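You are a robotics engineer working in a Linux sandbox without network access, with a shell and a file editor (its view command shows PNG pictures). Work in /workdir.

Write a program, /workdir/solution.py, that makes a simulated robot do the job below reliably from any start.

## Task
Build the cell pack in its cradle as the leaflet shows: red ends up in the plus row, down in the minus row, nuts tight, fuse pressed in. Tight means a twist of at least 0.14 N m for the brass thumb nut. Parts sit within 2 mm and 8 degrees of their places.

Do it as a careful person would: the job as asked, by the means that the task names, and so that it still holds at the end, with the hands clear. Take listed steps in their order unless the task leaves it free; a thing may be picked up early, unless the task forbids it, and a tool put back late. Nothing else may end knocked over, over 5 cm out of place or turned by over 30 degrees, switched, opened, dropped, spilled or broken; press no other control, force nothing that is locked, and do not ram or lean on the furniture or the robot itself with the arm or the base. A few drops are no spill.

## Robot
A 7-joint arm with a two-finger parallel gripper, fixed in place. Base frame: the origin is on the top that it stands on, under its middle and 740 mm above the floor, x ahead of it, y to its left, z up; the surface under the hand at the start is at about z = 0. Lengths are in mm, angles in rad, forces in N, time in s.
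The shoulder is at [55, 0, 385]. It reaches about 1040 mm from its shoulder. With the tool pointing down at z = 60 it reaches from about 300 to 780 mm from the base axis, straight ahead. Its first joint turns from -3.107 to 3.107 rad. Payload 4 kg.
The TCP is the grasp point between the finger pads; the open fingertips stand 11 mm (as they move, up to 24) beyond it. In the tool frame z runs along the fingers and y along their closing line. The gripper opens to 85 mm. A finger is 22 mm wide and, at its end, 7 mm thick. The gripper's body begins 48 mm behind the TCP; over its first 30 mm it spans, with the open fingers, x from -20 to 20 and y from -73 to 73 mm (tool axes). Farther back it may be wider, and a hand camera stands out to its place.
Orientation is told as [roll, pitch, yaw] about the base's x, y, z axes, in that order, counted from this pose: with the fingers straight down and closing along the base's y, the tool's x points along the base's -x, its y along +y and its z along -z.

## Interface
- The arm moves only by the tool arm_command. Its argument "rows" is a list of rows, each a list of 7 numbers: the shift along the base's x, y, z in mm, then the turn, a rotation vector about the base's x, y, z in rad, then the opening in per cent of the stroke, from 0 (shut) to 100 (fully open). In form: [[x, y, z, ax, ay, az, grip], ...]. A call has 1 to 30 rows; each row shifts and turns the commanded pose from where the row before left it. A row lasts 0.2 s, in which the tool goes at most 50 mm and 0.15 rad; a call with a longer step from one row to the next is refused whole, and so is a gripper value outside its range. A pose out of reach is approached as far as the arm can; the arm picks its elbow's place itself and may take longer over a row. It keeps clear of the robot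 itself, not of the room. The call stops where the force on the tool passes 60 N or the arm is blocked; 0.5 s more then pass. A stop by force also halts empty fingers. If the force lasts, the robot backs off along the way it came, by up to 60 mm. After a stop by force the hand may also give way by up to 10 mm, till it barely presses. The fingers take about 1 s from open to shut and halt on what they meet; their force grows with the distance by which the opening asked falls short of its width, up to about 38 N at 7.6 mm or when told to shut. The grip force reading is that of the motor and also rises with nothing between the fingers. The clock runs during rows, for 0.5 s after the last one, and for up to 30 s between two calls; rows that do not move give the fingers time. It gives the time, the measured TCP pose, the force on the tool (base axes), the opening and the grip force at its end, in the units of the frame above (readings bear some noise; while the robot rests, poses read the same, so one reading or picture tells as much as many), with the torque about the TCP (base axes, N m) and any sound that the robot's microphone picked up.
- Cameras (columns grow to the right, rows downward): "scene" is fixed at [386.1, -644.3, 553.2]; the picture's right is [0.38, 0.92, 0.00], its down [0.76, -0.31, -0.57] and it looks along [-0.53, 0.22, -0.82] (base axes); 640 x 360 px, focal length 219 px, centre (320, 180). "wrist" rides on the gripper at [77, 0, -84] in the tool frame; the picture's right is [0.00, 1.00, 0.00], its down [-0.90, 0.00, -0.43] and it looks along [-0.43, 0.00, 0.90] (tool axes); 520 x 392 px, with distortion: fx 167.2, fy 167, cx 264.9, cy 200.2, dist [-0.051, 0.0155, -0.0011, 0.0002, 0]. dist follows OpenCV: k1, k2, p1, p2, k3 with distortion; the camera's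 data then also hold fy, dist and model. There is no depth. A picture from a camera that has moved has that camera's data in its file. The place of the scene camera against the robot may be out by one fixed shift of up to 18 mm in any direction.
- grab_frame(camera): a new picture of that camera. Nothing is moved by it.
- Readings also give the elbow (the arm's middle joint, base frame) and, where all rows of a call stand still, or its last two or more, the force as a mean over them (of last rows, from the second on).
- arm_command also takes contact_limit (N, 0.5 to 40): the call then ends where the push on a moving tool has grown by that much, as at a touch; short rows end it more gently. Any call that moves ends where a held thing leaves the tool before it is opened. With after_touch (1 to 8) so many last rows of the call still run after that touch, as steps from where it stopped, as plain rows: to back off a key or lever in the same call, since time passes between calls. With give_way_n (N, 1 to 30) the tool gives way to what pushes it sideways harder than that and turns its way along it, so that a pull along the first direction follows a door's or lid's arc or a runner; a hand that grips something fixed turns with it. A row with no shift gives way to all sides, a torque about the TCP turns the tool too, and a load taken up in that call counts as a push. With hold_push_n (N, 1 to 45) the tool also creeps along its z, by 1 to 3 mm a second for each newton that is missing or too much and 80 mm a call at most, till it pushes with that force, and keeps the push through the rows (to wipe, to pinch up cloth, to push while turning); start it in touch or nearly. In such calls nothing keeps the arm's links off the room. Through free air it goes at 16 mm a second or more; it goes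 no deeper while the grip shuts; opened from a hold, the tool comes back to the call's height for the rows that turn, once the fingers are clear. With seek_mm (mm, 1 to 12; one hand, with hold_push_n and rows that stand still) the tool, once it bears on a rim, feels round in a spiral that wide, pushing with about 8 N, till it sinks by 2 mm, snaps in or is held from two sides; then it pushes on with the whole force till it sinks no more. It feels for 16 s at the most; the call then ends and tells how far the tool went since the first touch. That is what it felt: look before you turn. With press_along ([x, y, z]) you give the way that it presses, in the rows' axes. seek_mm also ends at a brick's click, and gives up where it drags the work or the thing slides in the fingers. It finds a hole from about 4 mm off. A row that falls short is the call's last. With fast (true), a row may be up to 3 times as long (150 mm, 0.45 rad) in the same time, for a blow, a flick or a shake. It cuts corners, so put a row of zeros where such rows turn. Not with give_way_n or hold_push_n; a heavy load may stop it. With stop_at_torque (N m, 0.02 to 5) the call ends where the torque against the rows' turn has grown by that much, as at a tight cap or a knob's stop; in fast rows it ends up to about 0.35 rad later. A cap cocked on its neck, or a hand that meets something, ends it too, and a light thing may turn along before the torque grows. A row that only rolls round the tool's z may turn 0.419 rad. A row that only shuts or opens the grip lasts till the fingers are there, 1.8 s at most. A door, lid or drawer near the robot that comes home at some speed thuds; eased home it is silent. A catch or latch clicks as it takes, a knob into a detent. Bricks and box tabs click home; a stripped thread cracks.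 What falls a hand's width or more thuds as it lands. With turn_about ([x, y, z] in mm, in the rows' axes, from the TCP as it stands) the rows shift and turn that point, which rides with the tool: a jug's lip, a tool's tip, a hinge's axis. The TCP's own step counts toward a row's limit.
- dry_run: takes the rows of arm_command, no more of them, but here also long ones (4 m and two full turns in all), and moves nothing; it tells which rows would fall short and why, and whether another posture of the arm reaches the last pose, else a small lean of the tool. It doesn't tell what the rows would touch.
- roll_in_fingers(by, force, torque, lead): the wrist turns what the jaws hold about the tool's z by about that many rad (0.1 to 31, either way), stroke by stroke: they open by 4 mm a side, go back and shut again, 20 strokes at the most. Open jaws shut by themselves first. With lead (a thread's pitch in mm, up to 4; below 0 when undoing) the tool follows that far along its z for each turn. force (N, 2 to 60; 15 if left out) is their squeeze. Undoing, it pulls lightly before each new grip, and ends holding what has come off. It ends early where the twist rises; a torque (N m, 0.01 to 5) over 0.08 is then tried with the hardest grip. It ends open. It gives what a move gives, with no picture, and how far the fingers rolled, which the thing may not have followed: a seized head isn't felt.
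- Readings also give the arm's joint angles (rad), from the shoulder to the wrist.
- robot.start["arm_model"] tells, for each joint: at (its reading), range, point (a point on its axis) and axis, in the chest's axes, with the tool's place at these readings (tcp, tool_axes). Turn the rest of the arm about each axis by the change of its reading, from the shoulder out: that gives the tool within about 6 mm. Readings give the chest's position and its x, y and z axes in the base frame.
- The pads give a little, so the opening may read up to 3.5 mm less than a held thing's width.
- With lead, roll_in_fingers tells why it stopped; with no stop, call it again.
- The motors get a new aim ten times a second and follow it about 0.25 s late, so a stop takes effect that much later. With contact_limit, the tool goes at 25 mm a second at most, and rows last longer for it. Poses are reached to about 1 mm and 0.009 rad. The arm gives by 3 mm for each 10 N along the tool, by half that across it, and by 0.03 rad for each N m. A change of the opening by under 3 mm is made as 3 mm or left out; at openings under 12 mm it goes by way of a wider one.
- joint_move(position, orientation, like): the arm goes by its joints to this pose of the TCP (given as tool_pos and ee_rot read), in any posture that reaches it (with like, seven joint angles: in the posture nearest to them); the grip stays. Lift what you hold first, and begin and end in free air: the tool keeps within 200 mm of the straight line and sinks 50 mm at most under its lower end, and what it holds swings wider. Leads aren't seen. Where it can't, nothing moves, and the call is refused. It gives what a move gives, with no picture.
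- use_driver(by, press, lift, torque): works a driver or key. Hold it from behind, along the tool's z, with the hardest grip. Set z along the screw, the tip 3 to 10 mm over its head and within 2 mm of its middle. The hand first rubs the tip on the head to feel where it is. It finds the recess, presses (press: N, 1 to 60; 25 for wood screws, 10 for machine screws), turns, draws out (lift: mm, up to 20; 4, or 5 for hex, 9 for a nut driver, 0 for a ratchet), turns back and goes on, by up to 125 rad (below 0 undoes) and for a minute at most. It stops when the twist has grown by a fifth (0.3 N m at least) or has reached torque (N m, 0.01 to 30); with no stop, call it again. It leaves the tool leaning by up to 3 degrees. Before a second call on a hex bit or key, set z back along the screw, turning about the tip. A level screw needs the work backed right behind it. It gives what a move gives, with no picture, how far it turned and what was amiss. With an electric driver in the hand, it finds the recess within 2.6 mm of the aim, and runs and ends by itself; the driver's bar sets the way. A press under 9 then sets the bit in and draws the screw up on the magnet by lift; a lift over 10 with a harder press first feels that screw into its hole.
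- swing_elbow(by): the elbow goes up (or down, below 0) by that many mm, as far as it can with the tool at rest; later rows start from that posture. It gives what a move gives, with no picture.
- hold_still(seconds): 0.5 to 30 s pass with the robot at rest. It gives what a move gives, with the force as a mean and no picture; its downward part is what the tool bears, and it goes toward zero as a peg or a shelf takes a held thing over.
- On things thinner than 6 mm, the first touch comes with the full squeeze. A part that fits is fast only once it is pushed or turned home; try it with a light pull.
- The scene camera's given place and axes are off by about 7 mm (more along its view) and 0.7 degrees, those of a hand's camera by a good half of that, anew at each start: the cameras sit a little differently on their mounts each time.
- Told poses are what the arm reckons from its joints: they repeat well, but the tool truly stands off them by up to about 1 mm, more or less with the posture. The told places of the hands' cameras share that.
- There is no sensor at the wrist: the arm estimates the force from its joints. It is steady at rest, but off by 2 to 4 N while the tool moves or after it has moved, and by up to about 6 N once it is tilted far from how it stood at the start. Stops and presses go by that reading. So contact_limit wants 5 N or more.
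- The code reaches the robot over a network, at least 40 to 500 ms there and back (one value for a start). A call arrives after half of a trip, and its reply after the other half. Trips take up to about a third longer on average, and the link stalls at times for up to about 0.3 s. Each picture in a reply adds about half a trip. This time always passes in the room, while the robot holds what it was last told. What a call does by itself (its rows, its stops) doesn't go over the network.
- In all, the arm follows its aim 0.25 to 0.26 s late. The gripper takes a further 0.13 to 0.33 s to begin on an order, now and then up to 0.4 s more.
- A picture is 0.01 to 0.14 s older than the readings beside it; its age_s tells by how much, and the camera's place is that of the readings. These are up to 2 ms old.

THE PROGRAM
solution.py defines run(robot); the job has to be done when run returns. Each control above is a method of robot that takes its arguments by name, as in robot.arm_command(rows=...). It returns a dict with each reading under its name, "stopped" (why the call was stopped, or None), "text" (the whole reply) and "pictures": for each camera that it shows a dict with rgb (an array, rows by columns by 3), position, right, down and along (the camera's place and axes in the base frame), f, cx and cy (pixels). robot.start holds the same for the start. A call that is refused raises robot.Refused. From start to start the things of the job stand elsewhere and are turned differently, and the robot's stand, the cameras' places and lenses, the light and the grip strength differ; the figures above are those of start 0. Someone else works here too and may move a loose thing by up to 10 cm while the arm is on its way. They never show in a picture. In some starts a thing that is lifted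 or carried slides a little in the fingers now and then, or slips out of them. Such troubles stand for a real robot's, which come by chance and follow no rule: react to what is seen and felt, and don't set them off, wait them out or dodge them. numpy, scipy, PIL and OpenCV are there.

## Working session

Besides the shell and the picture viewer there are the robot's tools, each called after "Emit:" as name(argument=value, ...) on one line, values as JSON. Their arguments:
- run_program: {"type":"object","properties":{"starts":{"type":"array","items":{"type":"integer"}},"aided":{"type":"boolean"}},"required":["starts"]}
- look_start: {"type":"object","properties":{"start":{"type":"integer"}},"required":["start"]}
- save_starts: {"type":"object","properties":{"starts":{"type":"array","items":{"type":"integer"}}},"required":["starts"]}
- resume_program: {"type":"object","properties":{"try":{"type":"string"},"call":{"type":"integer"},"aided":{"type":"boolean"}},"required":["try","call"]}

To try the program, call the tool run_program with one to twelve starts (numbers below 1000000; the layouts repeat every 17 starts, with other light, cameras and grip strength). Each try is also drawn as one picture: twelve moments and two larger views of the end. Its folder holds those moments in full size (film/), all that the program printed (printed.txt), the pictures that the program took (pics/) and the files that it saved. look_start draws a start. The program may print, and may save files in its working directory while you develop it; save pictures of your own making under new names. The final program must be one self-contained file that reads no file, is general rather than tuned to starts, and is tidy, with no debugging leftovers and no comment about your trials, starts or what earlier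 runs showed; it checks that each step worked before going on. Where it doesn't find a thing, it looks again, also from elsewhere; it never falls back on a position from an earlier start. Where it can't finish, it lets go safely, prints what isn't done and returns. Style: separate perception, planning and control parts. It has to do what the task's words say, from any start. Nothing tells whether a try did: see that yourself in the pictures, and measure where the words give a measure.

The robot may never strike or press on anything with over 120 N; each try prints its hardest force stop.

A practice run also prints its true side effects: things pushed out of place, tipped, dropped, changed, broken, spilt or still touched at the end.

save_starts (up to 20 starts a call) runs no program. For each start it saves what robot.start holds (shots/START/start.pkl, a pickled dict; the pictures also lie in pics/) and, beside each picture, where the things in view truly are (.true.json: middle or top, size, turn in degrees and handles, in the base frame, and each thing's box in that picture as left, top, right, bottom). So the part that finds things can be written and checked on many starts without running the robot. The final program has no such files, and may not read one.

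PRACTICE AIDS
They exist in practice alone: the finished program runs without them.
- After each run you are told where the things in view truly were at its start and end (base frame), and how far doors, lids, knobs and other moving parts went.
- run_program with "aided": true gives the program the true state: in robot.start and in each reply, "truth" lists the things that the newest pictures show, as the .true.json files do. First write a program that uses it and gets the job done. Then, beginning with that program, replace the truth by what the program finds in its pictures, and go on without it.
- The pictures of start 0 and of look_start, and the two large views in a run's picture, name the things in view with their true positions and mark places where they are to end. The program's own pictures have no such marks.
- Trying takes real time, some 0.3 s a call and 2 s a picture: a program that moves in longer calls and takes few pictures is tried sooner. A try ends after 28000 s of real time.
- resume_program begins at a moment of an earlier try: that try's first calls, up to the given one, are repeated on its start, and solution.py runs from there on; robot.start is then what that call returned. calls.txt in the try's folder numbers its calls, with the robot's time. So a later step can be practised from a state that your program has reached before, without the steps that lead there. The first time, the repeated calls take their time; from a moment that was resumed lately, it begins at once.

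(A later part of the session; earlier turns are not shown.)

Emit:
resume_program(try="025_start12", call=463)

```text
start 12: the program ran to its end; ended at 3089 s after 890 calls; force stops 0; side effects: none; picture: runs/027_start12/film.png
truly, at the start (base frame, mm): pack cell middle [342.0, 130.0, 33.0], turned -166.0 degrees; pack cell middle [194.0, 251.0, 43.0], turned 0.0 degrees; pack cell middle [236.0, 209.0, 43.0], turned 0.0 degrees; pack cell middle [236.0, 251.0, 43.0], turned 0.0 degrees; pack cell middle [524.0, 209.0, 43.0], turned 0.0 degrees; pack cell middle [688.0, 172.0, 43.0], turned 123.0 degrees; pack cell middle [415.0, 138.0, 33.0], turned -144.0 degrees; pack cell middle [566.0, 251.0, 43.0], turned 0.0 degrees; spacer sleeve middle [256.0, 156.0, 32.0], turned 154.0 degrees; bus bar middle [221.0, 355.0, 18.0], turned -177.0 degrees; spacer sleeve middle [599.0, 125.0, 22.0], turned -74.0 degrees; bus bar middle [240.0, 427.0, 18.0], turned 37.0 degrees; cell grid middle [375.0, 430.0, 16.0], turned 178.0 degrees; protection board middle [555.0, 385.0, 23.0], turned -5.0 degrees; brass thumb nut middle [528.0, 301.0, 15.0], turned -97.0 degrees; brass thumb nut middle [576.0, 321.0, 15.0], turned 108.0 degrees
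truly, at the end (base frame, mm): bus bar middle [379.0, 240.0, 89.0], turned -1.0 degrees; bus bar middle [380.0, 269.0, 89.0], turned -1.0 degrees; cell grid middle [380.0, 255.0, 78.0], turned 179.0 degrees; protection board middle [379.0, 255.0, 90.0], turned 0.0 degrees; brass thumb nut middle [438.0, 254.0, 92.0], turned 119.0 degrees; blade fuse middle [380.0, 255.0, 98.0], turned 0.0 degrees; cell holder middle [380.0, 255.0, 53.0], turned 0.0 degrees; cell pack work board middle [380.0, 305.0, 13.0], turned 0.0 degrees; cell pack leaflet middle [380.0, 572.0, 133.0], turned 0.0 degrees; yellow small plug middle [-1.0, 206.0, 9.0], turned 180.0 degrees; yellow lead middle [-1.0, 347.0, 7.0]
Looking again: dropped board.
Looking again: the fingers didn't get the board.
Looking again: the fingers didn't get the board.
Looking again: dropped board.
Looking again: dropped board.
Looking again: the board isn't where it was.
Looking again: dropped board.
Looking again: dropped nut.
Looking again: dropped nut.
Looking again: the fingers didn't get the nut.
Looking again: dropped fuse.
Looking again: the fingers didn't get the fuse.
Looking again: dropped fuse.
Looking again: the fingers didn't get the fuse.
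The cell pack is built.
```

```bash
cd /workdir; cd runs/027_start12; grep -E "^(PLAN|TROUBLE|DROP|STOCK|unwind|joint|inspect|drag)" log.txt | cut -c1-220
```

```text
inspect score 0.91 [0.1 0.1 0.0][0 5 -4]
PLAN board [554.9 385.0 22.6] cost 3.56 tilt 0.00 0.00 twist -0.75 -0.67 #469
DROP board 0 -38 0
TROUBLE dropped board [379.0 217.4 136.4]  F[0.7 -0.3 0.4] Tz 0.12 gap 66.2 t 938.5 #475 
STOCK 13 fuse[94 39 13] z[0.95 0.31 -0.00] 88 nut[148 46 15] z[-0.00 0.00 1.00] 86 nut[196 65 15] z[0.00 0.00 1.00] 86 board[-0 -91 17] z[-0.00 0.70 -0.71] 68
inspect score 0.87 [0.3 -0.3 -0.9][4 -1 -1]
PLAN STAGE board [379.6 164.2 17.2] cost 1.22 tilt 0.00 0.00 twist -0.28 -0.26 #498
dragtouch [-0.6 0.2 -7.8][-3 3 1]  F[-0.3 0.1 -0.4] Tz 0.14 gap 0.0 t 1006.1 #503 
dragged [-2.8 -0.3 -13.6][1 9 1]  F[-4.1 -1.2 8.8] Tz 0.11 gap 0.0 t 1008.8 #504 
STOCK 13 fuse[94 40 13] z[0.95 0.31 0.00] 89 nut[148 45 15] z[0.00 -0.00 1.00] 86 nut[196 65 15] z[-0.00 -0.00 1.00] 84 board[1 -86 16] z[-0.00 -0.00 -1.00] 66
inspect score 0.85 [0.1 -0.1 -0.7][18 10 -2]
PLAN STAGE board [380.7 169.5 15.5] cost 10.08 tilt 0.14 0.14 twist -0.54 -0.23 #527
TROUBLE the fingers didn't get the board [435.0 169.7 39.0]  F[-0.7 0.3 3.2] Tz 0.0 gap 0.0 t 1071.6 #532 
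STOCK 13 fuse[95 39 13] z[0.94 0.33 -0.00] 89 nut[148 45 15] z[0.00 -0.00 1.00] 88 nut[196 65 15] z[-0.00 0.00 1.00] 87 board[-1 -87 16] z[0.00 -0.00 -1.00] 75
inspect score 0.87 [0.1 -0.2 -0.4][11 15 -1]
PLAN STAGE board [378.4 167.7 15.5] cost 2.17 tilt 0.00 0.00 twist -0.41 0.23 #573
TROUBLE the fingers didn't get the board [322.1 160.2 39.6]  F[0.1 1.3 1.2] Tz 0.07 gap 0.0 t 1166.3 #578 
STOCK 13 nut[148 45 15] z[0.00 -0.00 1.00] 88 nut[196 65 15] z[0.00 -0.00 1.00] 88 fuse[95 39 13] z[0.94 0.34 -0.00] 86 board[2 -79 16] z[0.00 0.00 -1.00] 75
inspect score 0.84 [-0.0 -0.2 -0.3][19 12 -1]
PLAN STAGE board [381.7 176.4 15.5] cost 15.34 tilt 0.80 1.24 twist -0.22 -2.85 #619
inspect score 0.93 [-3.9 4.3 -0.4][4 9 1]
PLAN board [75.7 369.7 15.5] cost 4.19 tilt 0.00 0.00 twist 0.83 -0.67 #647
DROP board 0 40 0.1
TROUBLE dropped board [379.8 295.1 136.4]  F[0.3 0.1 0.0] Tz 0.05 gap 66.2 t 1318.8 #654 
STOCK 13 nut[148 45 15] z[-0.00 -0.00 1.00] 89 nut[196 65 15] z[0.00 -0.00 1.00] 88 fuse[95 39 13] z[0.94 0.33 0.00] 88 board[1 71 16] z[-0.00 -0.00 -1.00] 76
inspect score 0.87 [0.0 -0.2 -0.7][-10 9 0]
PLAN STAGE board [380.7 326.1 15.5] cost 18.35 tilt 0.80 1.24 twist -0.12 2.71 #694
inspect score 0.91 [-1.8 -6.5 6.9][-0 6 -57]
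PLAN board [257.9 368.9 22.4] cost 3.73 tilt 0.00 0.00 twist 2.01 -0.67 #724
DROP board 78 0 0.2
TROUBLE dropped board [458.7 256.2 136.5]  F[0.0 1.2 -0.6] Tz 0.06 gap 65.9 t 1475.5 #733 
STOCK 13 nut[148 45 15] z[0.00 -0.00 1.00] 89 nut[196 65 15] z[-0.00 -0.00 1.00] 87 board[82 11 77] z[0.70 0.17 0.69] 71 fuse[94 40 13] z[0.94 0.33 0.00] 65
inspect score 0.17 [-0.9 1.6 -3.5][-6 -60 40]
TROUBLE the board isn't where it was [462.1 266.2 127.2]  F[1.5 -0.4 0.3] Tz 0.07 gap 85.3 t 1561.2 #773 
STOCK 13 nut[196 65 15] z[-0.00 -0.00 1.00] 88 board[121 43 51] z[0.53 0.12 0.84] 79 fuse[99 41 14] z[-0.81 -0.10 0.58] 37
inspect score 0.92 [0.2 -0.0 -0.5][-1 -1 -0]
PLAN board [501.0 297.9 50.8] cost 3.97 tilt 0.43 0.14 twist -0.24 -1.12 #813
DROP board -30 -32 -0.4
TROUBLE dropped board [348.6 224.5 137.7]  F[-0.3 -0.6 -2.1] Tz 0.15 gap 66.2 t 1657.7 #822 
STOCK 13 nut[148 45 15] z[-0.00 0.00 1.00] 89 nut[196 65 15] z[0.00 -0.00 1.00] 88 fuse[95 39 13] z[0.94 0.34 0.00] 87 board[-52 -43 35] z[-0.06 -0.78 0.62] 67
inspect score 0.66 [0.0 0.1 -0.3][4 -1 -1]
PLAN STAGE board [327.3 212.3 34.7] cost 3.65 tilt 0.00 0.00 twist -1.63 -1.48 #862
dragtouch [0.8 -0.3 -0.1][2 1 3] row 9: CONTACT F[0.9 -0.8 1.4] Tz 0.2 gap 0.0 t 1756.5 #867 
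dragged [-0.9 2.7 -31.2][6 4 4]  F[-2.2 4.7 5.0] Tz 0.01 gap 0.0 t 1760.7 #868 
STOCK 13 fuse[94 40 13] z[0.95 0.30 -0.00] 87 nut[148 46 15] z[-0.00 0.00 1.00] 85 nut[196 65 15] z[-0.00 -0.00 1.00] 85 board[-52 -43 35] z[-0.07 -0.79 0.62] 63
inspect score 0.69 [0.2 -0.3 -0.9][-9 4 1]
PLAN STAGE board [327.5 212.1 34.5] cost 3.63 tilt 0.00 0.00 twist 1.51 1.66 #891
dragtouch [0.3 0.6 -0.2][5 -2 3] row 8: CONTACT F[0.2 -0.4 0.3] Tz 0.14 gap 0.0 t 1832.9 #896 
dragged [-2.4 4.5 -31.3][10 1 6]  F[-5.1 6.4 7.7] Tz 0.09 gap 0.0 t 1837.1 #897 
STOCK 13 fuse[94 40 13] z[0.95 0.30 -0.00] 89 nut[148 46 15] z[-0.00 -0.00 1.00] 86 nut[196 66 15] z[0.00 0.00 1.00] 86 board[-52 -43 35] z[-0.07 -0.78 0.62] 64
inspect score 0.67 [0.2 -0.1 -0.7][-5 3 4]
PLAN STAGE board [327.5 212.2 34.5] cost 3.86 tilt 0.00 0.00 twist 1.40 1.56 #920
dragtouch [-0.1 -0.5 -7.4][-2 -2 1]  F[-0.4 -0.2 0.0] Tz 0.05 gap 0.0 t 1904.8 #925 
dragged [-0.8 0.6 -33.5][-0 0 -1]  F[1.3 1.3 -0.2] Tz 0.1 gap 0.0 t 1909.0 #926 
STOCK 13 fuse[94 40 13] z[0.95 0.31 0.00] 86 board[-53 -51 26] z[-0.09 -0.40 0.91] 86 nut[196 65 15] z[-0.00 0.00 1.00] 85 nut[148 46 15] z[-0.00 0.00 1.00] 85
inspect score 0.81 [0.4 -0.5 0.2][11 1 -2]
PLAN board [326.7 204.1 26.3] cost 5.85 tilt 0.15 0.28 twist 0.17 0.54 #949
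PLAN nut 2 [575.4 320.9 15.0] cost 0.70 tilt 0.00 0.00 twist -0.05 -0.59 #964
DROP nut 30 12 0
TROUBLE dropped nut [467.3 266.9 143.5]  F[-0.9 -0.2 -0.4] Tz 0.05 gap 31.3 t 1992.1 #970 {'heard': 'thud'}
STOCK 14 fuse[94 40 13] z[0.95 0.32 -0.00] 89 nut[148 45 15] z[-0.00 0.00 1.00] 85 nut[89 7 20] z[0.48 -0.43 0.76] 71
inspect score 0.81 [0.2 0.1 -0.6][79 65 -46]
PLAN nut 2 [527.6 300.9 15.0] cost 0.77 tilt 0.00 0.00 twist 0.53 -0.59 #993
DROP nut 6 22 0
TROUBLE dropped nut [444.0 278.0 143.1]  F[0.2 -0.1 -0.6] Tz 0.29 gap 30.2 t 2049.6 #1000 
STOCK 14 fuse[94 40 13] z[0.97 0.25 -0.00] 87 nut[64 24 92] z[-0.00 -0.00 1.00] 87 nut[89 7 20] z[0.46 -0.45 0.77] 69
PLAN nut 2 [443.9 279.3 92.4] cost 0.70 tilt 0.00 0.00 twist 0.16 -0.59 #1017
inspect score 0.89 [-0.6 3.9 -2.0][-73 -42 302]
PLAN STAGE nut [468.4 265.9 19.8] cost 6.60 tilt 0.40 0.28 twist 0.10 -0.02 #1044
TROUBLE the fingers didn't get the nut [478.2 259.3 42.1]  F[-1.1 -1.0 0.6] Tz 0.17 gap 0.0 t 2323.7 #1049 
STOCK 15 fuse[94 39 13] z[0.95 0.31 0.00] 89 nut[89 20 15] z[-0.00 -0.00 1.00] 86
PLAN STAGE nut [468.7 275.2 15.0] cost 6.58 tilt 0.14 0.14 twist -0.07 0.07 #1068
inspect score 0.89 [-1.6 1.1 1.5][-32 -18 -40]
PLAN nut 1 [98.0 426.5 15.0] cost 0.71 tilt 0.00 0.00 twist 0.05 -0.77 #1085
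inspect score 0.90 [0.5 0.0 -0.6][-15 -8 25]
PLAN fuse [474.3 294.7 12.6] cost 10.27 tilt 0.52 1.05 twist -0.17 -2.76 #1113
DROP fuse 14 6 0
TROUBLE dropped fuse [393.8 285.4 139.1]  F[2.2 0.7 -1.1] Tz -0.3 gap 31.0 t 2654.6 #1122 
STOCK 16 fuse[20 5 93] z[-0.05 -0.96 -0.27] 88
inspect score 0.85 [0.4 -0.2 -0.3][82 3 24]
PLAN STAGE fuse [400.5 260.6 93.0] cost 2.55 tilt 0.00 0.00 twist -0.74 0.00 #1147
TROUBLE the fingers didn't get the fuse [405.9 259.5 115.1] row 1: the held thing left the tool; the commanded pose is now the measured one F[-0.8 0.2 0.2] Tz 0.08 gap 0.0 t 2710.4 #1152 
STOCK 16 fuse[25 25 92] z[-0.52 -0.84 -0.14] 79
inspect score 0.81 [-0.1 -0.3 -1.9][68 14 -29]
PLAN STAGE fuse [404.4 280.5 90.0] cost 15.95 tilt 0.41 0.60 twist 0.57 -0.45 #1176
inspect score 0.92 [-0.2 2.7 -1.6][17 21 -101]
PLAN fuse [99.4 428.1 12.6] cost 8.94 tilt 0.87 0.70 twist 0.33 -2.76 #1198
DROP fuse -30 22 0
TROUBLE dropped fuse [349.6 298.7 143.5]  F[0.9 0.1 -1.7] Tz 0.15 gap 31.0 t 2826.8 #1208 
STOCK 16 fuse[-29 13 91] z[-0.04 -0.97 -0.23] 90
inspect score 0.83 [0.1 -0.3 -0.3][44 -45 -24]
PLAN STAGE fuse [350.8 268.3 90.5] cost 3.44 tilt 0.00 0.00 twist -0.81 0.02 #1249
STOCK 16 fuse[-292 102 14] z[0.92 -0.07 0.37] 89
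inspect score 0.93 [-0.4 -0.1 -2.1][21 -66 19]
PLAN fuse [87.0 357.7 14.4] cost 7.70 tilt 0.08 1.05 twist 2.14 0.38 #1283
TROUBLE the fingers didn't get the fuse [88.3 357.5 42.7]  F[-1.0 -1.1 -1.0] Tz 0.07 gap 0.0 t 2974.2 #1288 
STOCK 16 fuse[-293 102 13] z[1.00 -0.05 -0.00] 89
inspect score 0.94 [-0.1 0.0 -1.6][-40 17 -10]
PLAN fuse [86.7 357.8 12.6] cost 9.40 tilt 0.70 0.87 twist -0.19 -2.77 #1329
```

View /workdir/runs/027_start12/film.png

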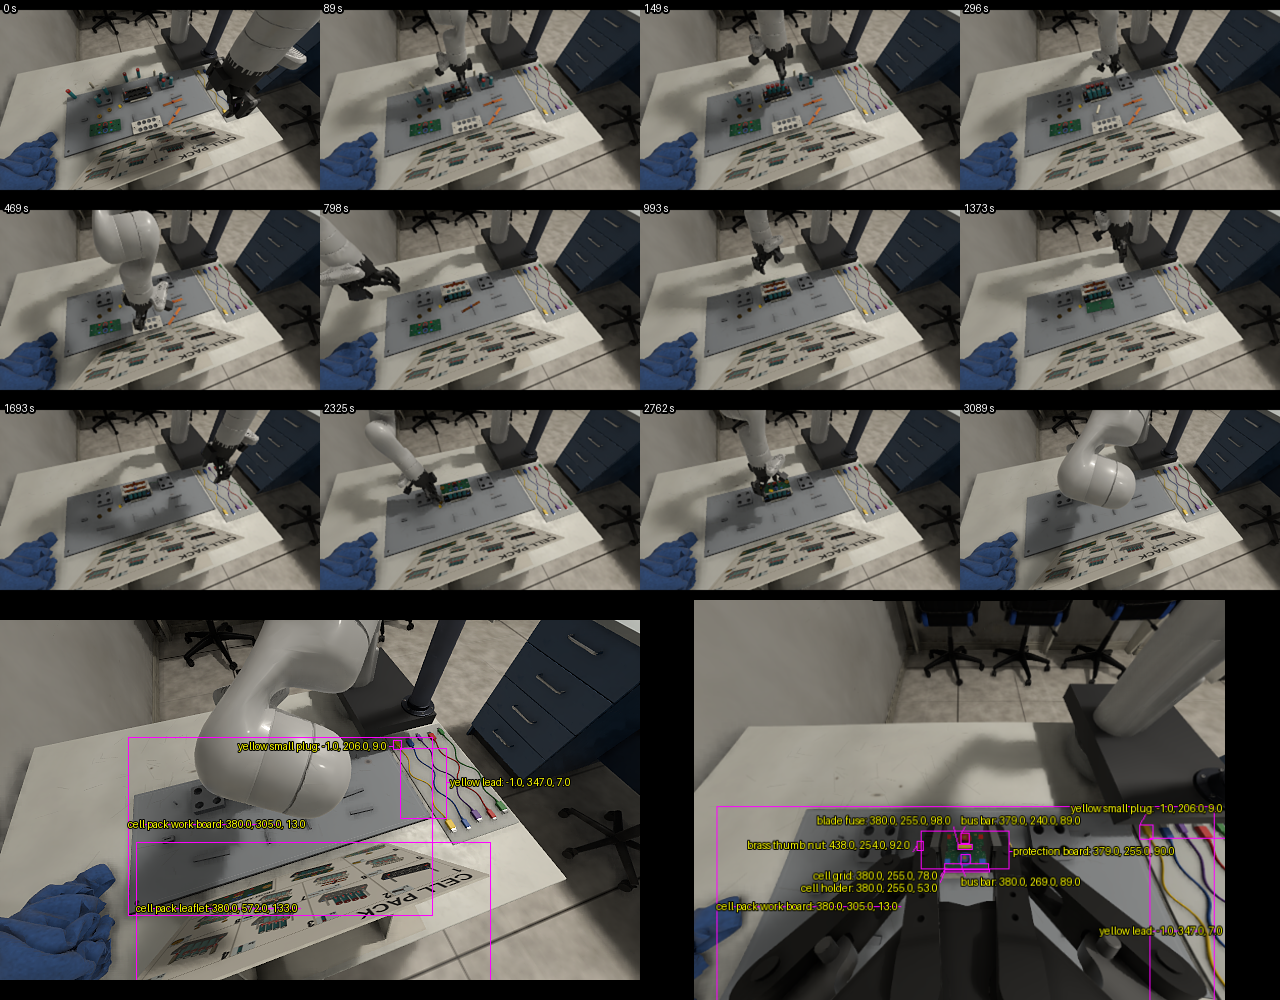

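```bash
cd /workdir; cp -r src src_v5; cat build.sh dev.sh; cat src/a_geometry.py src/b_models.py
```

```text
cat src/[a-x]_*.py > solution.py
cat src/[a-y]_*.py > solution.py
"""Build the cell pack in its cradle in the order of the leaflet.

The file has five parts: geometry, the models of the things, perception,
planning and control. The job at its end ties them together.
Lengths are in mm, angles in rad and forces in N; poses are 4 x 4 matrices.
"""
import contextlib
import itertools
import math
import re
from collections import Counter
from dataclasses import dataclass, field
from functools import cached_property, lru_cache, reduce

import cv2
import numpy as np
from scipy.spatial.transform import Rotation

# =============================================================================
# Geometry
# =============================================================================

X, Y, Z = np.eye(3)
PI = math.pi


def turn(axis, angle=1.0):
    """The pose that turns about an axis through the origin."""
    T = np.eye(4)
    T[:3, :3] = Rotation.from_rotvec(np.asarray(axis, float) * angle).as_matrix()
    return T


def shift(*xyz):
    T = np.eye(4)
    T[:3, 3] = np.ravel(xyz)
    return T


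def inv(T):
    return np.linalg.inv(T)


def carry(T, points):
    return np.asarray(points, float) @ T[:3, :3].T + T[:3, 3]


def dot(a, b):
    return np.einsum("...i,...i", a, b)


def norm(v):
    return np.sqrt(dot(v, v))


def unit(v):
    return v / np.maximum(norm(v), 1e-9)[..., None]


def ramp(value, low, high):
    return np.clip((value - low) / (high - low), 0, 1)


def wrap(angle):
    return (angle + PI) % (2 * PI) - PI


def heading(v):
    return math.atan2(v[1], v[0])


def rotation_between(A, B):
    """The rotation vector, in base axes, that turns pose A into pose B."""
    return Rotation.from_matrix(B[:3, :3] @ A[:3, :3].T).as_rotvec()


def angle_between(a, b):
    return math.acos(np.clip(a @ b, -1, 1))


def is_upright(pose, within=0.3):
    """Does the pose's z point up or down?"""
    return abs(pose[2, 2]) > math.cos(within)


def moved(T, offset, rotation=(0, 0, 0), about=None):
    """Pose T turned about a point and then shifted, both in base axes."""
    about = T[:3, 3] if about is None else about
    return shift(about + offset) @ turn(rotation) @ shift(-about) @ T


def swing(a, b):
    """The shortest rotation vector that takes direction a to direction b."""
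    return unit(np.cross(a, b)) * angle_between(a, b)


def frame_at(point, up, across):
    """A pose whose y points across and whose z is as near to `up` as can be."""
    frame = shift(point)
    frame[:3, 2] = unit(up - dot(up, across) * across)
    frame[:3, 1] = across
    frame[:3, 0] = np.cross(across, frame[:3, 2])
    return frame


def ring(count):
    angles = (np.arange(count) + 0.5) * 2 * PI / count
    return np.stack([np.cos(angles), np.sin(angles), 0 * angles], 1)


@dataclass
class Solid:
    """A box, or a cylinder along z, centred on its pose."""
    pose: np.ndarray
    half: np.ndarray
    round: bool = False
    colour: str = None

    def at(self, T):
        return Solid(T @ self.pose, self.half, self.round, self.colour)

    @cached_property
    def extent(self):
        """How far the solid reaches from its middle along the base's axes, at the most."""
        return np.abs(self.pose[:3, :3]) @ self.half

    @cached_property
    def top(self):
        return self.pose[2, 3] + self.extent[2]

    def local(self, points):
        return (points - self.pose[:3, 3]) @ self.pose[:3, :3]

    def distance(self, points):
        """Signed distance of points from the surface."""
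        p = np.abs(self.local(points))
        (x, y, z), (a, b, c) = (p[..., 0], p[..., 1], p[..., 2]), self.half
        over = (np.sqrt(x * x + y * y) - a, z - c) if self.round else (x - a, y - b, z - c)
        return np.sqrt(sum(np.maximum(v, 0) ** 2 for v in over)) + np.minimum(reduce(np.maximum, over), 0)

    def hides(self, eye, points, skin=0.4):
        """Which of the points lie behind or in the solid, seen from the eye."""
        half = np.maximum(self.half - skin, 0.05)
        start = self.local(eye)
        ray = self.local(points) - start
        ray[np.abs(ray) < 1e-9] = 1e-9
        a, b = (-half - start) / ray, (half - start) / ray
        enter, leave = reduce(np.maximum, np.minimum(a, b).T), reduce(np.minimum, np.maximum(a, b).T)
        if self.round:
            square = dot(ray[:, :2], ray[:, :2])
            middle = -(ray[:, :2] @ start[:2]) / square
            chord = middle ** 2 - (start[:2] @ start[:2] - half[0] ** 2) / square
            reach = np.sqrt(np.maximum(chord, 0))
            enter, leave = np.maximum(enter, middle - reach), np.minimum(leave, middle + reach)
        return np.maximum(enter, 0) < np.minimum(leave, 1)

    def surface(self, spacing):
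        """Points on the surface, corners included, and their normals."""
        steps = [np.linspace(-h, h, max(2, math.ceil(2 * h / spacing) + 1)) for h in self.half]
        points, normals = [], []
        if self.round:
            around = ring(max(12, math.ceil(2 * PI * self.half[0] / spacing)))
            for z in steps[2]:
                points.append(around * self.half[0] + z * Z)
                normals.append(around)
            for side, share in itertools.product((-1, 1), (0.5, 0.85)):
                points.append(around * self.half[0] * share + side * self.half[2] * Z)
                normals.append(np.tile(side * Z, (len(around), 1)))
        else:
            for axis, side in itertools.product(range(3), (-1, 1)):
                spans = [[side * self.half[axis]] if k == axis else steps[k] for k in range(3)]
                points.append(np.array(list(itertools.product(*spans))))
                normals.append(np.tile(side * np.eye(3)[axis], (len(points[-1]), 1)))
        return carry(self.pose, np.vstack(points)), np.vstack(normals) @ self.pose[:3, :3].T


def box(length, width, z0, z1, at=(0, 0), yaw=0.0, colour=None):
    return Solid(shift(*at, (z0 + z1) / 2) @ turn(Z, yaw),
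                 np.array([length, width, z1 - z0]) / 2, False, colour)


def cylinder(radius, z0, z1, at=(0, 0), colour=None):
    return Solid(shift(*at, (z0 + z1) / 2), np.array([radius, radius, (z1 - z0) / 2]), True, colour)


def clearances(points, solids, enough):
    """How near the points come to each of the solids that may be nearer than a distance."""
    low, high = np.array([(column.min(), column.max()) for column in points.T]).T
    for solid in solids:
        if solid.top > low[2] - enough and (np.abs(solid.pose[:3, 3] - (low + high) / 2)
                                            < solid.extent + (high - low) / 2 + enough).all():
            yield solid.distance(points).min()


def clearance(points, solids, enough=8.0):
    """How near the points come to the solids, up to a distance that is enough."""
    return min([enough, *clearances(points, solids, enough)])


# =============================================================================
# Models of the things
# =============================================================================
# The bench frame lies on the table under the middle of the cradle: x runs along
# the rows of cells and y points from the plus row to the minus row and the
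# leaflet. A part's frame lies in the middle of its underside as it is built in.

BOARD_TOP, RAIL_TOP, CRADLE_TOP, ROD_TOP, POCKET_FLOOR = 10.0, 17.0, 28.0, 96.0, 16.0
POCKETS_X, ROW_Y, RODS_X = (-34.5, -11.5, 11.5, 34.5), 15.0, (-58.0, 58.0)
FUSE_WIDTH, FUSE_THICKNESS, FUSE_HEIGHT, BLADE = 19.0, 5.2, 18.5, 6.5
NUT_PITCH = 0.8
SEARCH_X, SEARCH_Y = (-356, 520), (-380, 235)     # the test leads lie beyond the low end of x

# How an edge shows: the outline against what lies behind, the same for the
# edges of a top face only, or a painted border.
OUTLINE, TOP_OUTLINE, PAINTED = range(3)

# Mixes of red, green and blue that are higher inside a thing than around it.
# "any" takes a step of any colour.
CONTRASTS = {
    "red": (0.6, -1.0, 0.4), "teal": (-1.0, 0.5, 0.5), "green": (-0.5, 1.0, -0.5),
    "blue": (-0.5, -0.5, 1.0), "yellow": (0.5, 0.5, -1.0), "copper": (1.0, 0.0, -1.0),
    "white": (0.33, 0.33, 0.33), "any": (0.0, 0.0, 0.0),
}


class Shape:
    """The solids of a thing, and the edges by which it is found in a picture."""

    def __init__(self, *solids):
        self.solids = list(solids)
        self.holes = []
        self.mantles = []
        self.marks, self.marks_below = [], []
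        self.points, self.face, self.out, self.contrast = (np.zeros((0, 3)) for _ in range(4))
        self.mode = np.zeros(0, int)
        samples = [solid.surface(4.0) for solid in solids]
        self.skin = np.vstack([points for points, _ in samples])
        self.middle = (self.skin.min(0) + self.skin.max(0)) / 2
        self.radius = norm(self.skin - self.middle).max()
        self.long_axis = np.ptp(self.skin, axis=0).argmax()

    def add(self, points, face, out, contrast, mode):
        """Edge points between a face with normal `face` and one with normal `out`."""
        points = np.asarray(points, float)
        self.points = np.vstack([self.points, points])
        self.face = np.vstack([self.face, np.broadcast_to(face, points.shape)])
        self.out = np.vstack([self.out, np.broadcast_to(out, points.shape)])
        self.contrast = np.vstack([self.contrast, np.tile(CONTRASTS[contrast], (len(points), 1))])
        self.mode = np.append(self.mode, [mode] * len(points))

    def circle(self, centre, radius, contrast, mode, hole=False, face=Z):
        around = ring(int(np.clip(radius * 3, 12, 28)))
        self.add(around * radius + centre, face, -around if hole else around, contrast, mode)

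    def line(self, start, end, face, out, contrast, mode):
        count = int(np.clip(norm(np.subtract(end, start)) / 1.5, 1, 24))
        self.add(np.linspace(start, end, count + 2)[1:-1], face, out, contrast, mode)

    def rectangle(self, centre, length, width, contrast, mode, face=Z, corner=0.8):
        half = np.array([length, width, 0]) / 2
        for (along, across), side in itertools.product(((X, Y), (Y, X)), (-1, 1)):
            middle, span = centre + side * across * half, along * (half - corner)
            self.line(middle - span, middle + span, face, side * across, contrast, mode)

    def cross(self, centre, length, width, contrast):
        for (along, across), end, side in itertools.product(((X, Y), (Y, X)), (-1, 1), (-1, 1)):
            base = centre + side * across * width / 2
            self.line(base + end * along * (width / 2 + 0.3), base + end * along * length / 2,
                      Z, side * across, contrast, PAINTED)
            self.add([centre + end * along * length / 2 + side * across * 0.5], Z, end * along, contrast, PAINTED)

    def outline(self, solid, contrast, ends=(-1, 1), corner=0.8):
        """The silhouette of one of the solids."""
        centre, half = solid.pose[:3, 3], solid.half
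        for end in ends:
            if solid.round:
                self.circle(centre + end * half * Z, half[0], contrast, OUTLINE, face=end * Z)
            else:
                self.rectangle(centre + end * half * Z, *(2 * half[:2]), contrast, OUTLINE, end * Z, corner)
        if solid.round:
            self.mantles.append((solid, contrast))
        elif half[2] > 2:
            for i, j in itertools.product((-1, 1), (-1, 1)):
                self.line(centre + half * (i, j, -0.9), centre + half * (i, j, 0.9), i * X, j * Y, contrast, OUTLINE)

    def hole(self, centre, radius, contrast, face=Z):
        self.holes.append((np.asarray(centre, float), radius))
        self.circle(centre, radius, contrast, TOP_OUTLINE, hole=True, face=face)

    @cached_property
    def fine_skin(self):
        return np.vstack([solid.surface(1.5)[0] for solid in self.solids])

    @cached_property
    def colours(self):
        """For each colour, points of the surface that have it and their normals."""
        patches = [(colour, np.array(points), np.tile(face, (len(points), 1)))
                   for face, marks in ((Z, self.marks), (-Z, self.marks_below)) for colour, points in marks]
        for solid in self.solids:
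            if solid.colour:
                points, normals = solid.surface(2.5 if self.radius < 40 else 4.0)
                keep = np.ones(len(points), bool)
                for centre, radius in self.holes:
                    keep &= norm(points - centre) > radius + 0.7
                patches.append((solid.colour, points[keep], normals[keep]))
        return patches

    def edges_seen_from(self, eye):
        """Points, tangents, outward directions and contrasts of the edges that show."""
        sight = unit(eye - self.points)
        face, side = dot(sight, self.face), dot(sight, self.out)
        shows = np.choose(self.mode, [face * side < 0, (face > 0.1) & (side < 0.03), face > 0.2])
        outward = self.out + self.face * (self.mode == OUTLINE)[:, None]
        edges = [[a[shows] for a in (self.points, np.cross(self.face, self.out), outward, self.contrast)]]
        for solid, contrast in self.mantles:
            offset = (eye - solid.pose[:3, 3]) * (1, 1, 0)
            radius, height = solid.half[1:]
            if norm(offset) < 1.5 * radius:
                continue
            heights = np.linspace(-height, height, int(height / 1.5) + 3)[1:-1, None]
            for side in (-1, 1):
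                out = carry(turn(Z, side * math.acos(radius / norm(offset))), unit(offset))
                points = solid.pose[:3, 3] + radius * out + heights * Z
                edges.append([points] + [np.tile(v, (len(points), 1)) for v in (Z, out, CONTRASTS[contrast])])
        return [np.vstack(column) for column in zip(*edges)]


def cell_shape():
    body, cap = cylinder(9, 0, 56, colour="teal"), cylinder(9, 56, 64, colour="red")
    shape = Shape(body, cap, cylinder(4, 64, 65))
    shape.outline(body, "teal", ends=(-1,))
    shape.outline(cap, "red", ends=(1,))
    shape.add(ring(28) * 9 + 56 * Z, ring(28), Z, "teal", PAINTED)
    shape.circle(64.5 * Z, 4, "red", PAINTED, hole=True)
    shape.circle(0 * Z, 7.2, "teal", PAINTED, hole=True, face=-Z)
    shape.holes += [(64 * Z, 5), (0 * Z, 8.2)]
    return shape


def sleeve_shape():
    shape = Shape(cylinder(6.5, 0, 44, colour="beige"))
    shape.outline(shape.solids[0], "any")
    shape.hole(44 * Z, 2.75, "white")
    shape.circle(44 * Z, 2.75, "white", PAINTED, hole=True)
    shape.circle(0 * Z, 2.75, "white", PAINTED, hole=True, face=-Z)
    shape.marks.append(("bore", ring(4) + 44 * Z))
    return shape


def grid_shape():
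    shape = Shape(box(134, 56, 0, 8, colour="white"), *[cylinder(6.5, 8, 12, (x, 0)) for x in RODS_X])
    for face, height, boss in ((Z, 8, 12), (-Z, 0, 0)):
        shape.rectangle(height * Z, 134, 56, "white", TOP_OUTLINE, face, corner=4)
        for x, y in itertools.product(POCKETS_X, (-ROW_Y, ROW_Y)):
            shape.hole((x, y, height), 9.4, "white", face)
        for x in RODS_X:
            shape.hole((x, 0, boss), 2.75, "white", face)
    return shape


def bar_shape(colour):
    strip, post = box(106, 12, 0, 3, colour="copper"), cylinder(5.8, 3, 15, colour=colour)
    shape = Shape(strip, post)
    shape.outline(strip, "copper", corner=2.5)
    shape.outline(post, colour)
    for x in (-49, 49):
        shape.hole((x, 0, 3), 2, "copper")
    shape.holes.append((15 * Z, 3.5))
    return shape


def board_shape():
    plate = box(134, 54, 0, 3, colour="green")
    shape = Shape(plate, box(23, 8.4, 3, 11), *[box(10, 8, 3, 5, (x, 0)) for x in (-30, 30)])
    shape.outline(plate, "green", corner=4)
    for side, colour in ((-1, "red"), (1, "blue")):
        shape.circle((0, side * ROW_Y, 3), 10.2, colour, PAINTED)
        shape.hole((side * 58, 0, 3), 2.9, "green")
        shape.holes.append((np.array([0, side * ROW_Y, 3]), 11))
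        shape.marks.append((colour, [(x, side * 18, 3) for x in (-27, -24, 24, 27)]))
        shape.marks_below.append(("green", [(x, side * 18, 0) for x in (-27, -24, 24, 27)]))
        for x in (-25.55, 25.55):
            shape.rectangle(np.array([x, side * 18, 3]), 9.3, 7.3, colour, PAINTED)
    return shape


def nut_shape():
    shape = Shape(cylinder(10, 0, 10, colour="brass"))
    shape.marks.append(("bore", ring(4) * 0.7 + 10 * Z))
    shape.circle(10 * Z, 9.6, "yellow", TOP_OUTLINE)
    shape.outline(cylinder(9.7, 0, 10), "yellow", ends=(-1,))
    shape.hole(10 * Z, 2.25, "yellow")
    shape.circle(10 * Z, 2.25, "yellow", PAINTED, hole=True)
    return shape


def fuse_shape():
    body = box(FUSE_WIDTH, FUSE_THICKNESS, BLADE, FUSE_HEIGHT, colour="yellow")
    blades = [box(5, 0.8, 0, BLADE, (x, 0)) for x in (-4.6, 4.6)]
    shape = Shape(body, *blades)
    shape.outline(body, "yellow")
    return shape


def cradle_shape():
    shape = Shape(box(136, 58, BOARD_TOP, CRADLE_TOP), *[cylinder(2.5, CRADLE_TOP, ROD_TOP, (x, 0)) for x in RODS_X])
    for x in (-57, 57):
        shape.cross(np.array([x, -19.5, CRADLE_TOP]), 15.3, 4.5, "red")
        shape.rectangle(np.array([x, 18.5, CRADLE_TOP]), 15.3, 4.5, "blue", PAINTED)
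    return shape


SHAPES = {
    "cell": cell_shape(), "sleeve": sleeve_shape(), "grid": grid_shape(),
    "plus bar": bar_shape("red"), "minus bar": bar_shape("blue"),
    "board": board_shape(), "nut": nut_shape(), "fuse": fuse_shape(),
}
CRADLE = cradle_shape()
ROUND_KINDS, PLATE_KINDS = ("cell", "sleeve", "nut"), ("grid", "board")
UPRIGHT, ON_SIDE, UPSIDE_DOWN = np.eye(4), turn(X, PI / 2), turn(X, PI)


def laid(kind, tilt):
    """The pose of a tilted part that touches the ground with its middle over the origin."""
    shape = SHAPES[kind]
    return shift(*-carry(tilt, shape.middle)[:2], -carry(tilt, shape.skin)[:, 2].min()) @ tilt


def tipped(kind, tilt, rest):
    """The pose from which a tilted part falls over its lowest edge to lie as laid(kind, rest)."""
    pose, skin = laid(kind, tilt), SHAPES[kind].skin
    edge = skin[carry(pose, skin)[:, 2] < 0.1].mean(0)
    return shift(carry(laid(kind, rest) - pose, edge) * (1, 1, 0)) @ pose


WORK_BOARD = box(700, 300, -5, BOARD_TOP, (0, 50))
LEAFLET = box(480, 6, 0, 303).at(shift(0, 223, 0) @ turn(X, -0.505))
FIXTURES = [
    box(3000, 3000, -50, 0), WORK_BOARD, LEAFLET, *CRADLE.solids,
    box(82, 76, 10, 24), box(154, 42, 10, 24),                                # clamps of the cradle
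    *[box(78, 78, 10, 26, (x, -25)) for x in (-165, 165)],                    # cell racks
    *[cylinder(2.2, 10, 22, (x, -35)) for x in (-245, 245)],                  # pegs for the sleeves
    box(26, 14, 10, 20, (265, 60)),                                           # fuse stand
    box(60, 8, 10, 17, (-190, 75), 0.087), box(60, 8, 10, 17, (-190, 130), -0.07),
    *[box(6, 40, 10, 17, (x, 0)).at(shift(*at, 0) @ turn(Z, yaw))             # rails under grid and board
      for at, yaw in (((-5, 120), 0.052), ((175, 130), -0.087)) for x in (-50, 50)],
    box(160, 220, 0, 55, (460, 175)),                                         # cloth
    box(100, 3000, 0, 1500, (610, 0)),                                        # wall
]
ROBOT_FOOT = box(240, 352, 63, 109, (16.5, 42.5))    # with the berth that the arm keeps from it
ROBOT_BASE = [ROBOT_FOOT, cylinder(50, 100, 400, (60, 0)), cylinder(30, 100, 1000, (-50, 160))]

CAMERA_IN_TOOL = shift(77, 0, -84) @ turn(Y, -0.4445)


def fingertip(gap):
    """How far the fingertips stand beyond the TCP; they swing on links."""
    return math.sqrt(57.5 ** 2 - (gap / 2 - 5.7) ** 2) - 33.0


def link(a, b, width, thickness):
    """A bar of the finger mechanism between two points (y, z) of the tool frame."""
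    a, b = np.array([0, *a]), np.array([0, *b])
    pose = shift((a + b) / 2) @ turn(X, math.atan2(a[1] - b[1], b[2] - a[2]))
    return Solid(pose, np.array([width, thickness, norm(b - a) + thickness / 2]) / 2)


@lru_cache(maxsize=None)
def hand_solids(gap):
    """The hand in the tool frame at an opening in whole mm: the two pads come first."""
    face, tip = gap / 2, fingertip(gap)
    pad = box(22, 7, tip - 38, tip, (0, face + 3.5))
    knuckle, crank = (face + 25.5, tip - 51), (55 + 7 * gap / 85, -63 - 24 * gap / 85)
    links = [link((face + 7, tip - 40), knuckle, 27, 13), link(knuckle, crank, 16, 12),
             link((face + 7.5, tip - 45), (13, -77), 39, 12)]
    other = turn(Z, PI)
    return [pad, pad.at(other), *links, *[solid.at(other) for solid in links],
            box(76, 86, -140, -63), cylinder(47, -330, -140), box(50, 30, -150, -105, (55, 0)),
            box(48, 48, -32, -0.5).at(CAMERA_IN_TOOL)]


@dataclass(eq=False)
class Part:
    kind: str
    pose: np.ndarray
    score: float = 0.0

    @property
    def shape(self):
        return SHAPES[self.kind]

    @property
    def middle(self):
        return carry(self.pose, self.shape.middle)

    @property
    def skin(self):
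        return carry(self.pose, self.shape.skin)

    def solids(self):
        return [solid.at(self.pose) for solid in self.shape.solids]


@dataclass
class Bench:
    """What is known of the work place."""
    pose: np.ndarray
    loose: list = field(default_factory=list)
    built: dict = field(default_factory=dict)

    def fixtures(self):
        return [solid.at(self.pose) for solid in FIXTURES] + ROBOT_BASE

    def parts(self):
        return [*self.loose, *self.built.values()]

    def open_places(self, places):
        return [place for place in places if place.name not in self.built]

    def solids(self, without=None):
        return self.fixtures() + [solid for part in self.parts() if part is not without for solid in part.solids()]

    def floor(self, points):
        """The height of the work board or the table under points."""
        return BOARD_TOP * (WORK_BOARD.distance(carry(inv(self.pose), points) * (1, 1, 0)) < 0)

    def roof(self, points):
        """The height of whatever is broad enough to lie on at the points: racks, cradle and pack too."""
        heights = self.floor(points)
        for solid in self.solids():
            if is_upright(solid.pose) and BOARD_TOP < solid.top < ROD_TOP and solid.half[0] > 8:
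                over = solid.distance(points * (1, 1, 0) + solid.pose[2, 3] * Z) < 5
                heights = np.maximum(heights, solid.top * over)
        return heights


@dataclass(eq=False)
class Place:
    """Where a part is to go."""
    name: str
    kind: str
    pose: np.ndarray        # in the bench frame
    entry: float = 0.0      # how far above its seat the part meets what it goes into
    spins: int = 2          # in how many ways the fingers may stand round a round part there
    lean: float = 1.7       # how far the hand may lean there
    fair_cost: float = 9.0  # if the way straight there costs more, a stopover may be safer

    def targets(self, bench):
        """The poses that are all the same for the part."""
        middle = SHAPES[self.kind].middle
        alike = {"sleeve": [UPSIDE_DOWN], "nut": [UPSIDE_DOWN], "cell": [], "board": []}.get(self.kind, [turn(Z, PI)])
        return [bench.pose @ self.pose @ shift(middle) @ T @ shift(-middle) for T in (UPRIGHT, *alike)]

    def holds(self, part, bench, above=2.0):
        """Does a part sit here, or no more than so far above its seat?"""
        axes = [2] if self.kind in ROUND_KINDS else [0, 2]
        for target in self.targets(bench) if part.kind == self.kind else []:
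            off = part.middle - carry(target, part.shape.middle)
            if norm(off[:2]) < 2.5 and -3 < off[2] < above and dot(part.pose.T, target.T)[axes].min() > math.cos(0.14):
                return True
        return False

    def threads(self, part, bench):
        """Is the part a nut on this place's rod?"""
        return self.kind == "nut" and self.name is not None and self.holds(part, bench, self.entry - 2)


# The steps of the leaflet.
STEPS = [
    [Place(f"plus cell {n}", "cell", shift(x, -ROW_Y, POCKET_FLOOR), 12) for n, x in enumerate(POCKETS_X, 1)],
    [Place(f"minus cell {n}", "cell", shift(x, ROW_Y, POCKET_FLOOR + 65) @ UPSIDE_DOWN, 12)
     for n, x in enumerate(POCKETS_X, 1)],
    [Place(f"sleeve {n}", "sleeve", shift(x, 0, CRADLE_TOP), 68, lean=0.5) for n, x in enumerate(RODS_X, 1)],
    [Place("grid", "grid", shift(0, 0, 72), 24)],
    [Place("plus bar", "plus bar", shift(0, -ROW_Y, 81), 4, lean=0.5)],
    [Place("minus bar", "minus bar", shift(0, ROW_Y, 81), 4, lean=0.5)],
    [Place("board", "board", shift(0, 0, 84), 12)],
    [Place(f"nut {n}", "nut", shift(x, 0, 87), 9, spins=8, lean=0.05) for n, x in enumerate(RODS_X, 1)],
    [Place("fuse", "fuse", shift(0, 0, 95 - BLADE), BLADE + 1.5, fair_cost=12)],
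]
PLACES = [place for step in STEPS for place in step]
```

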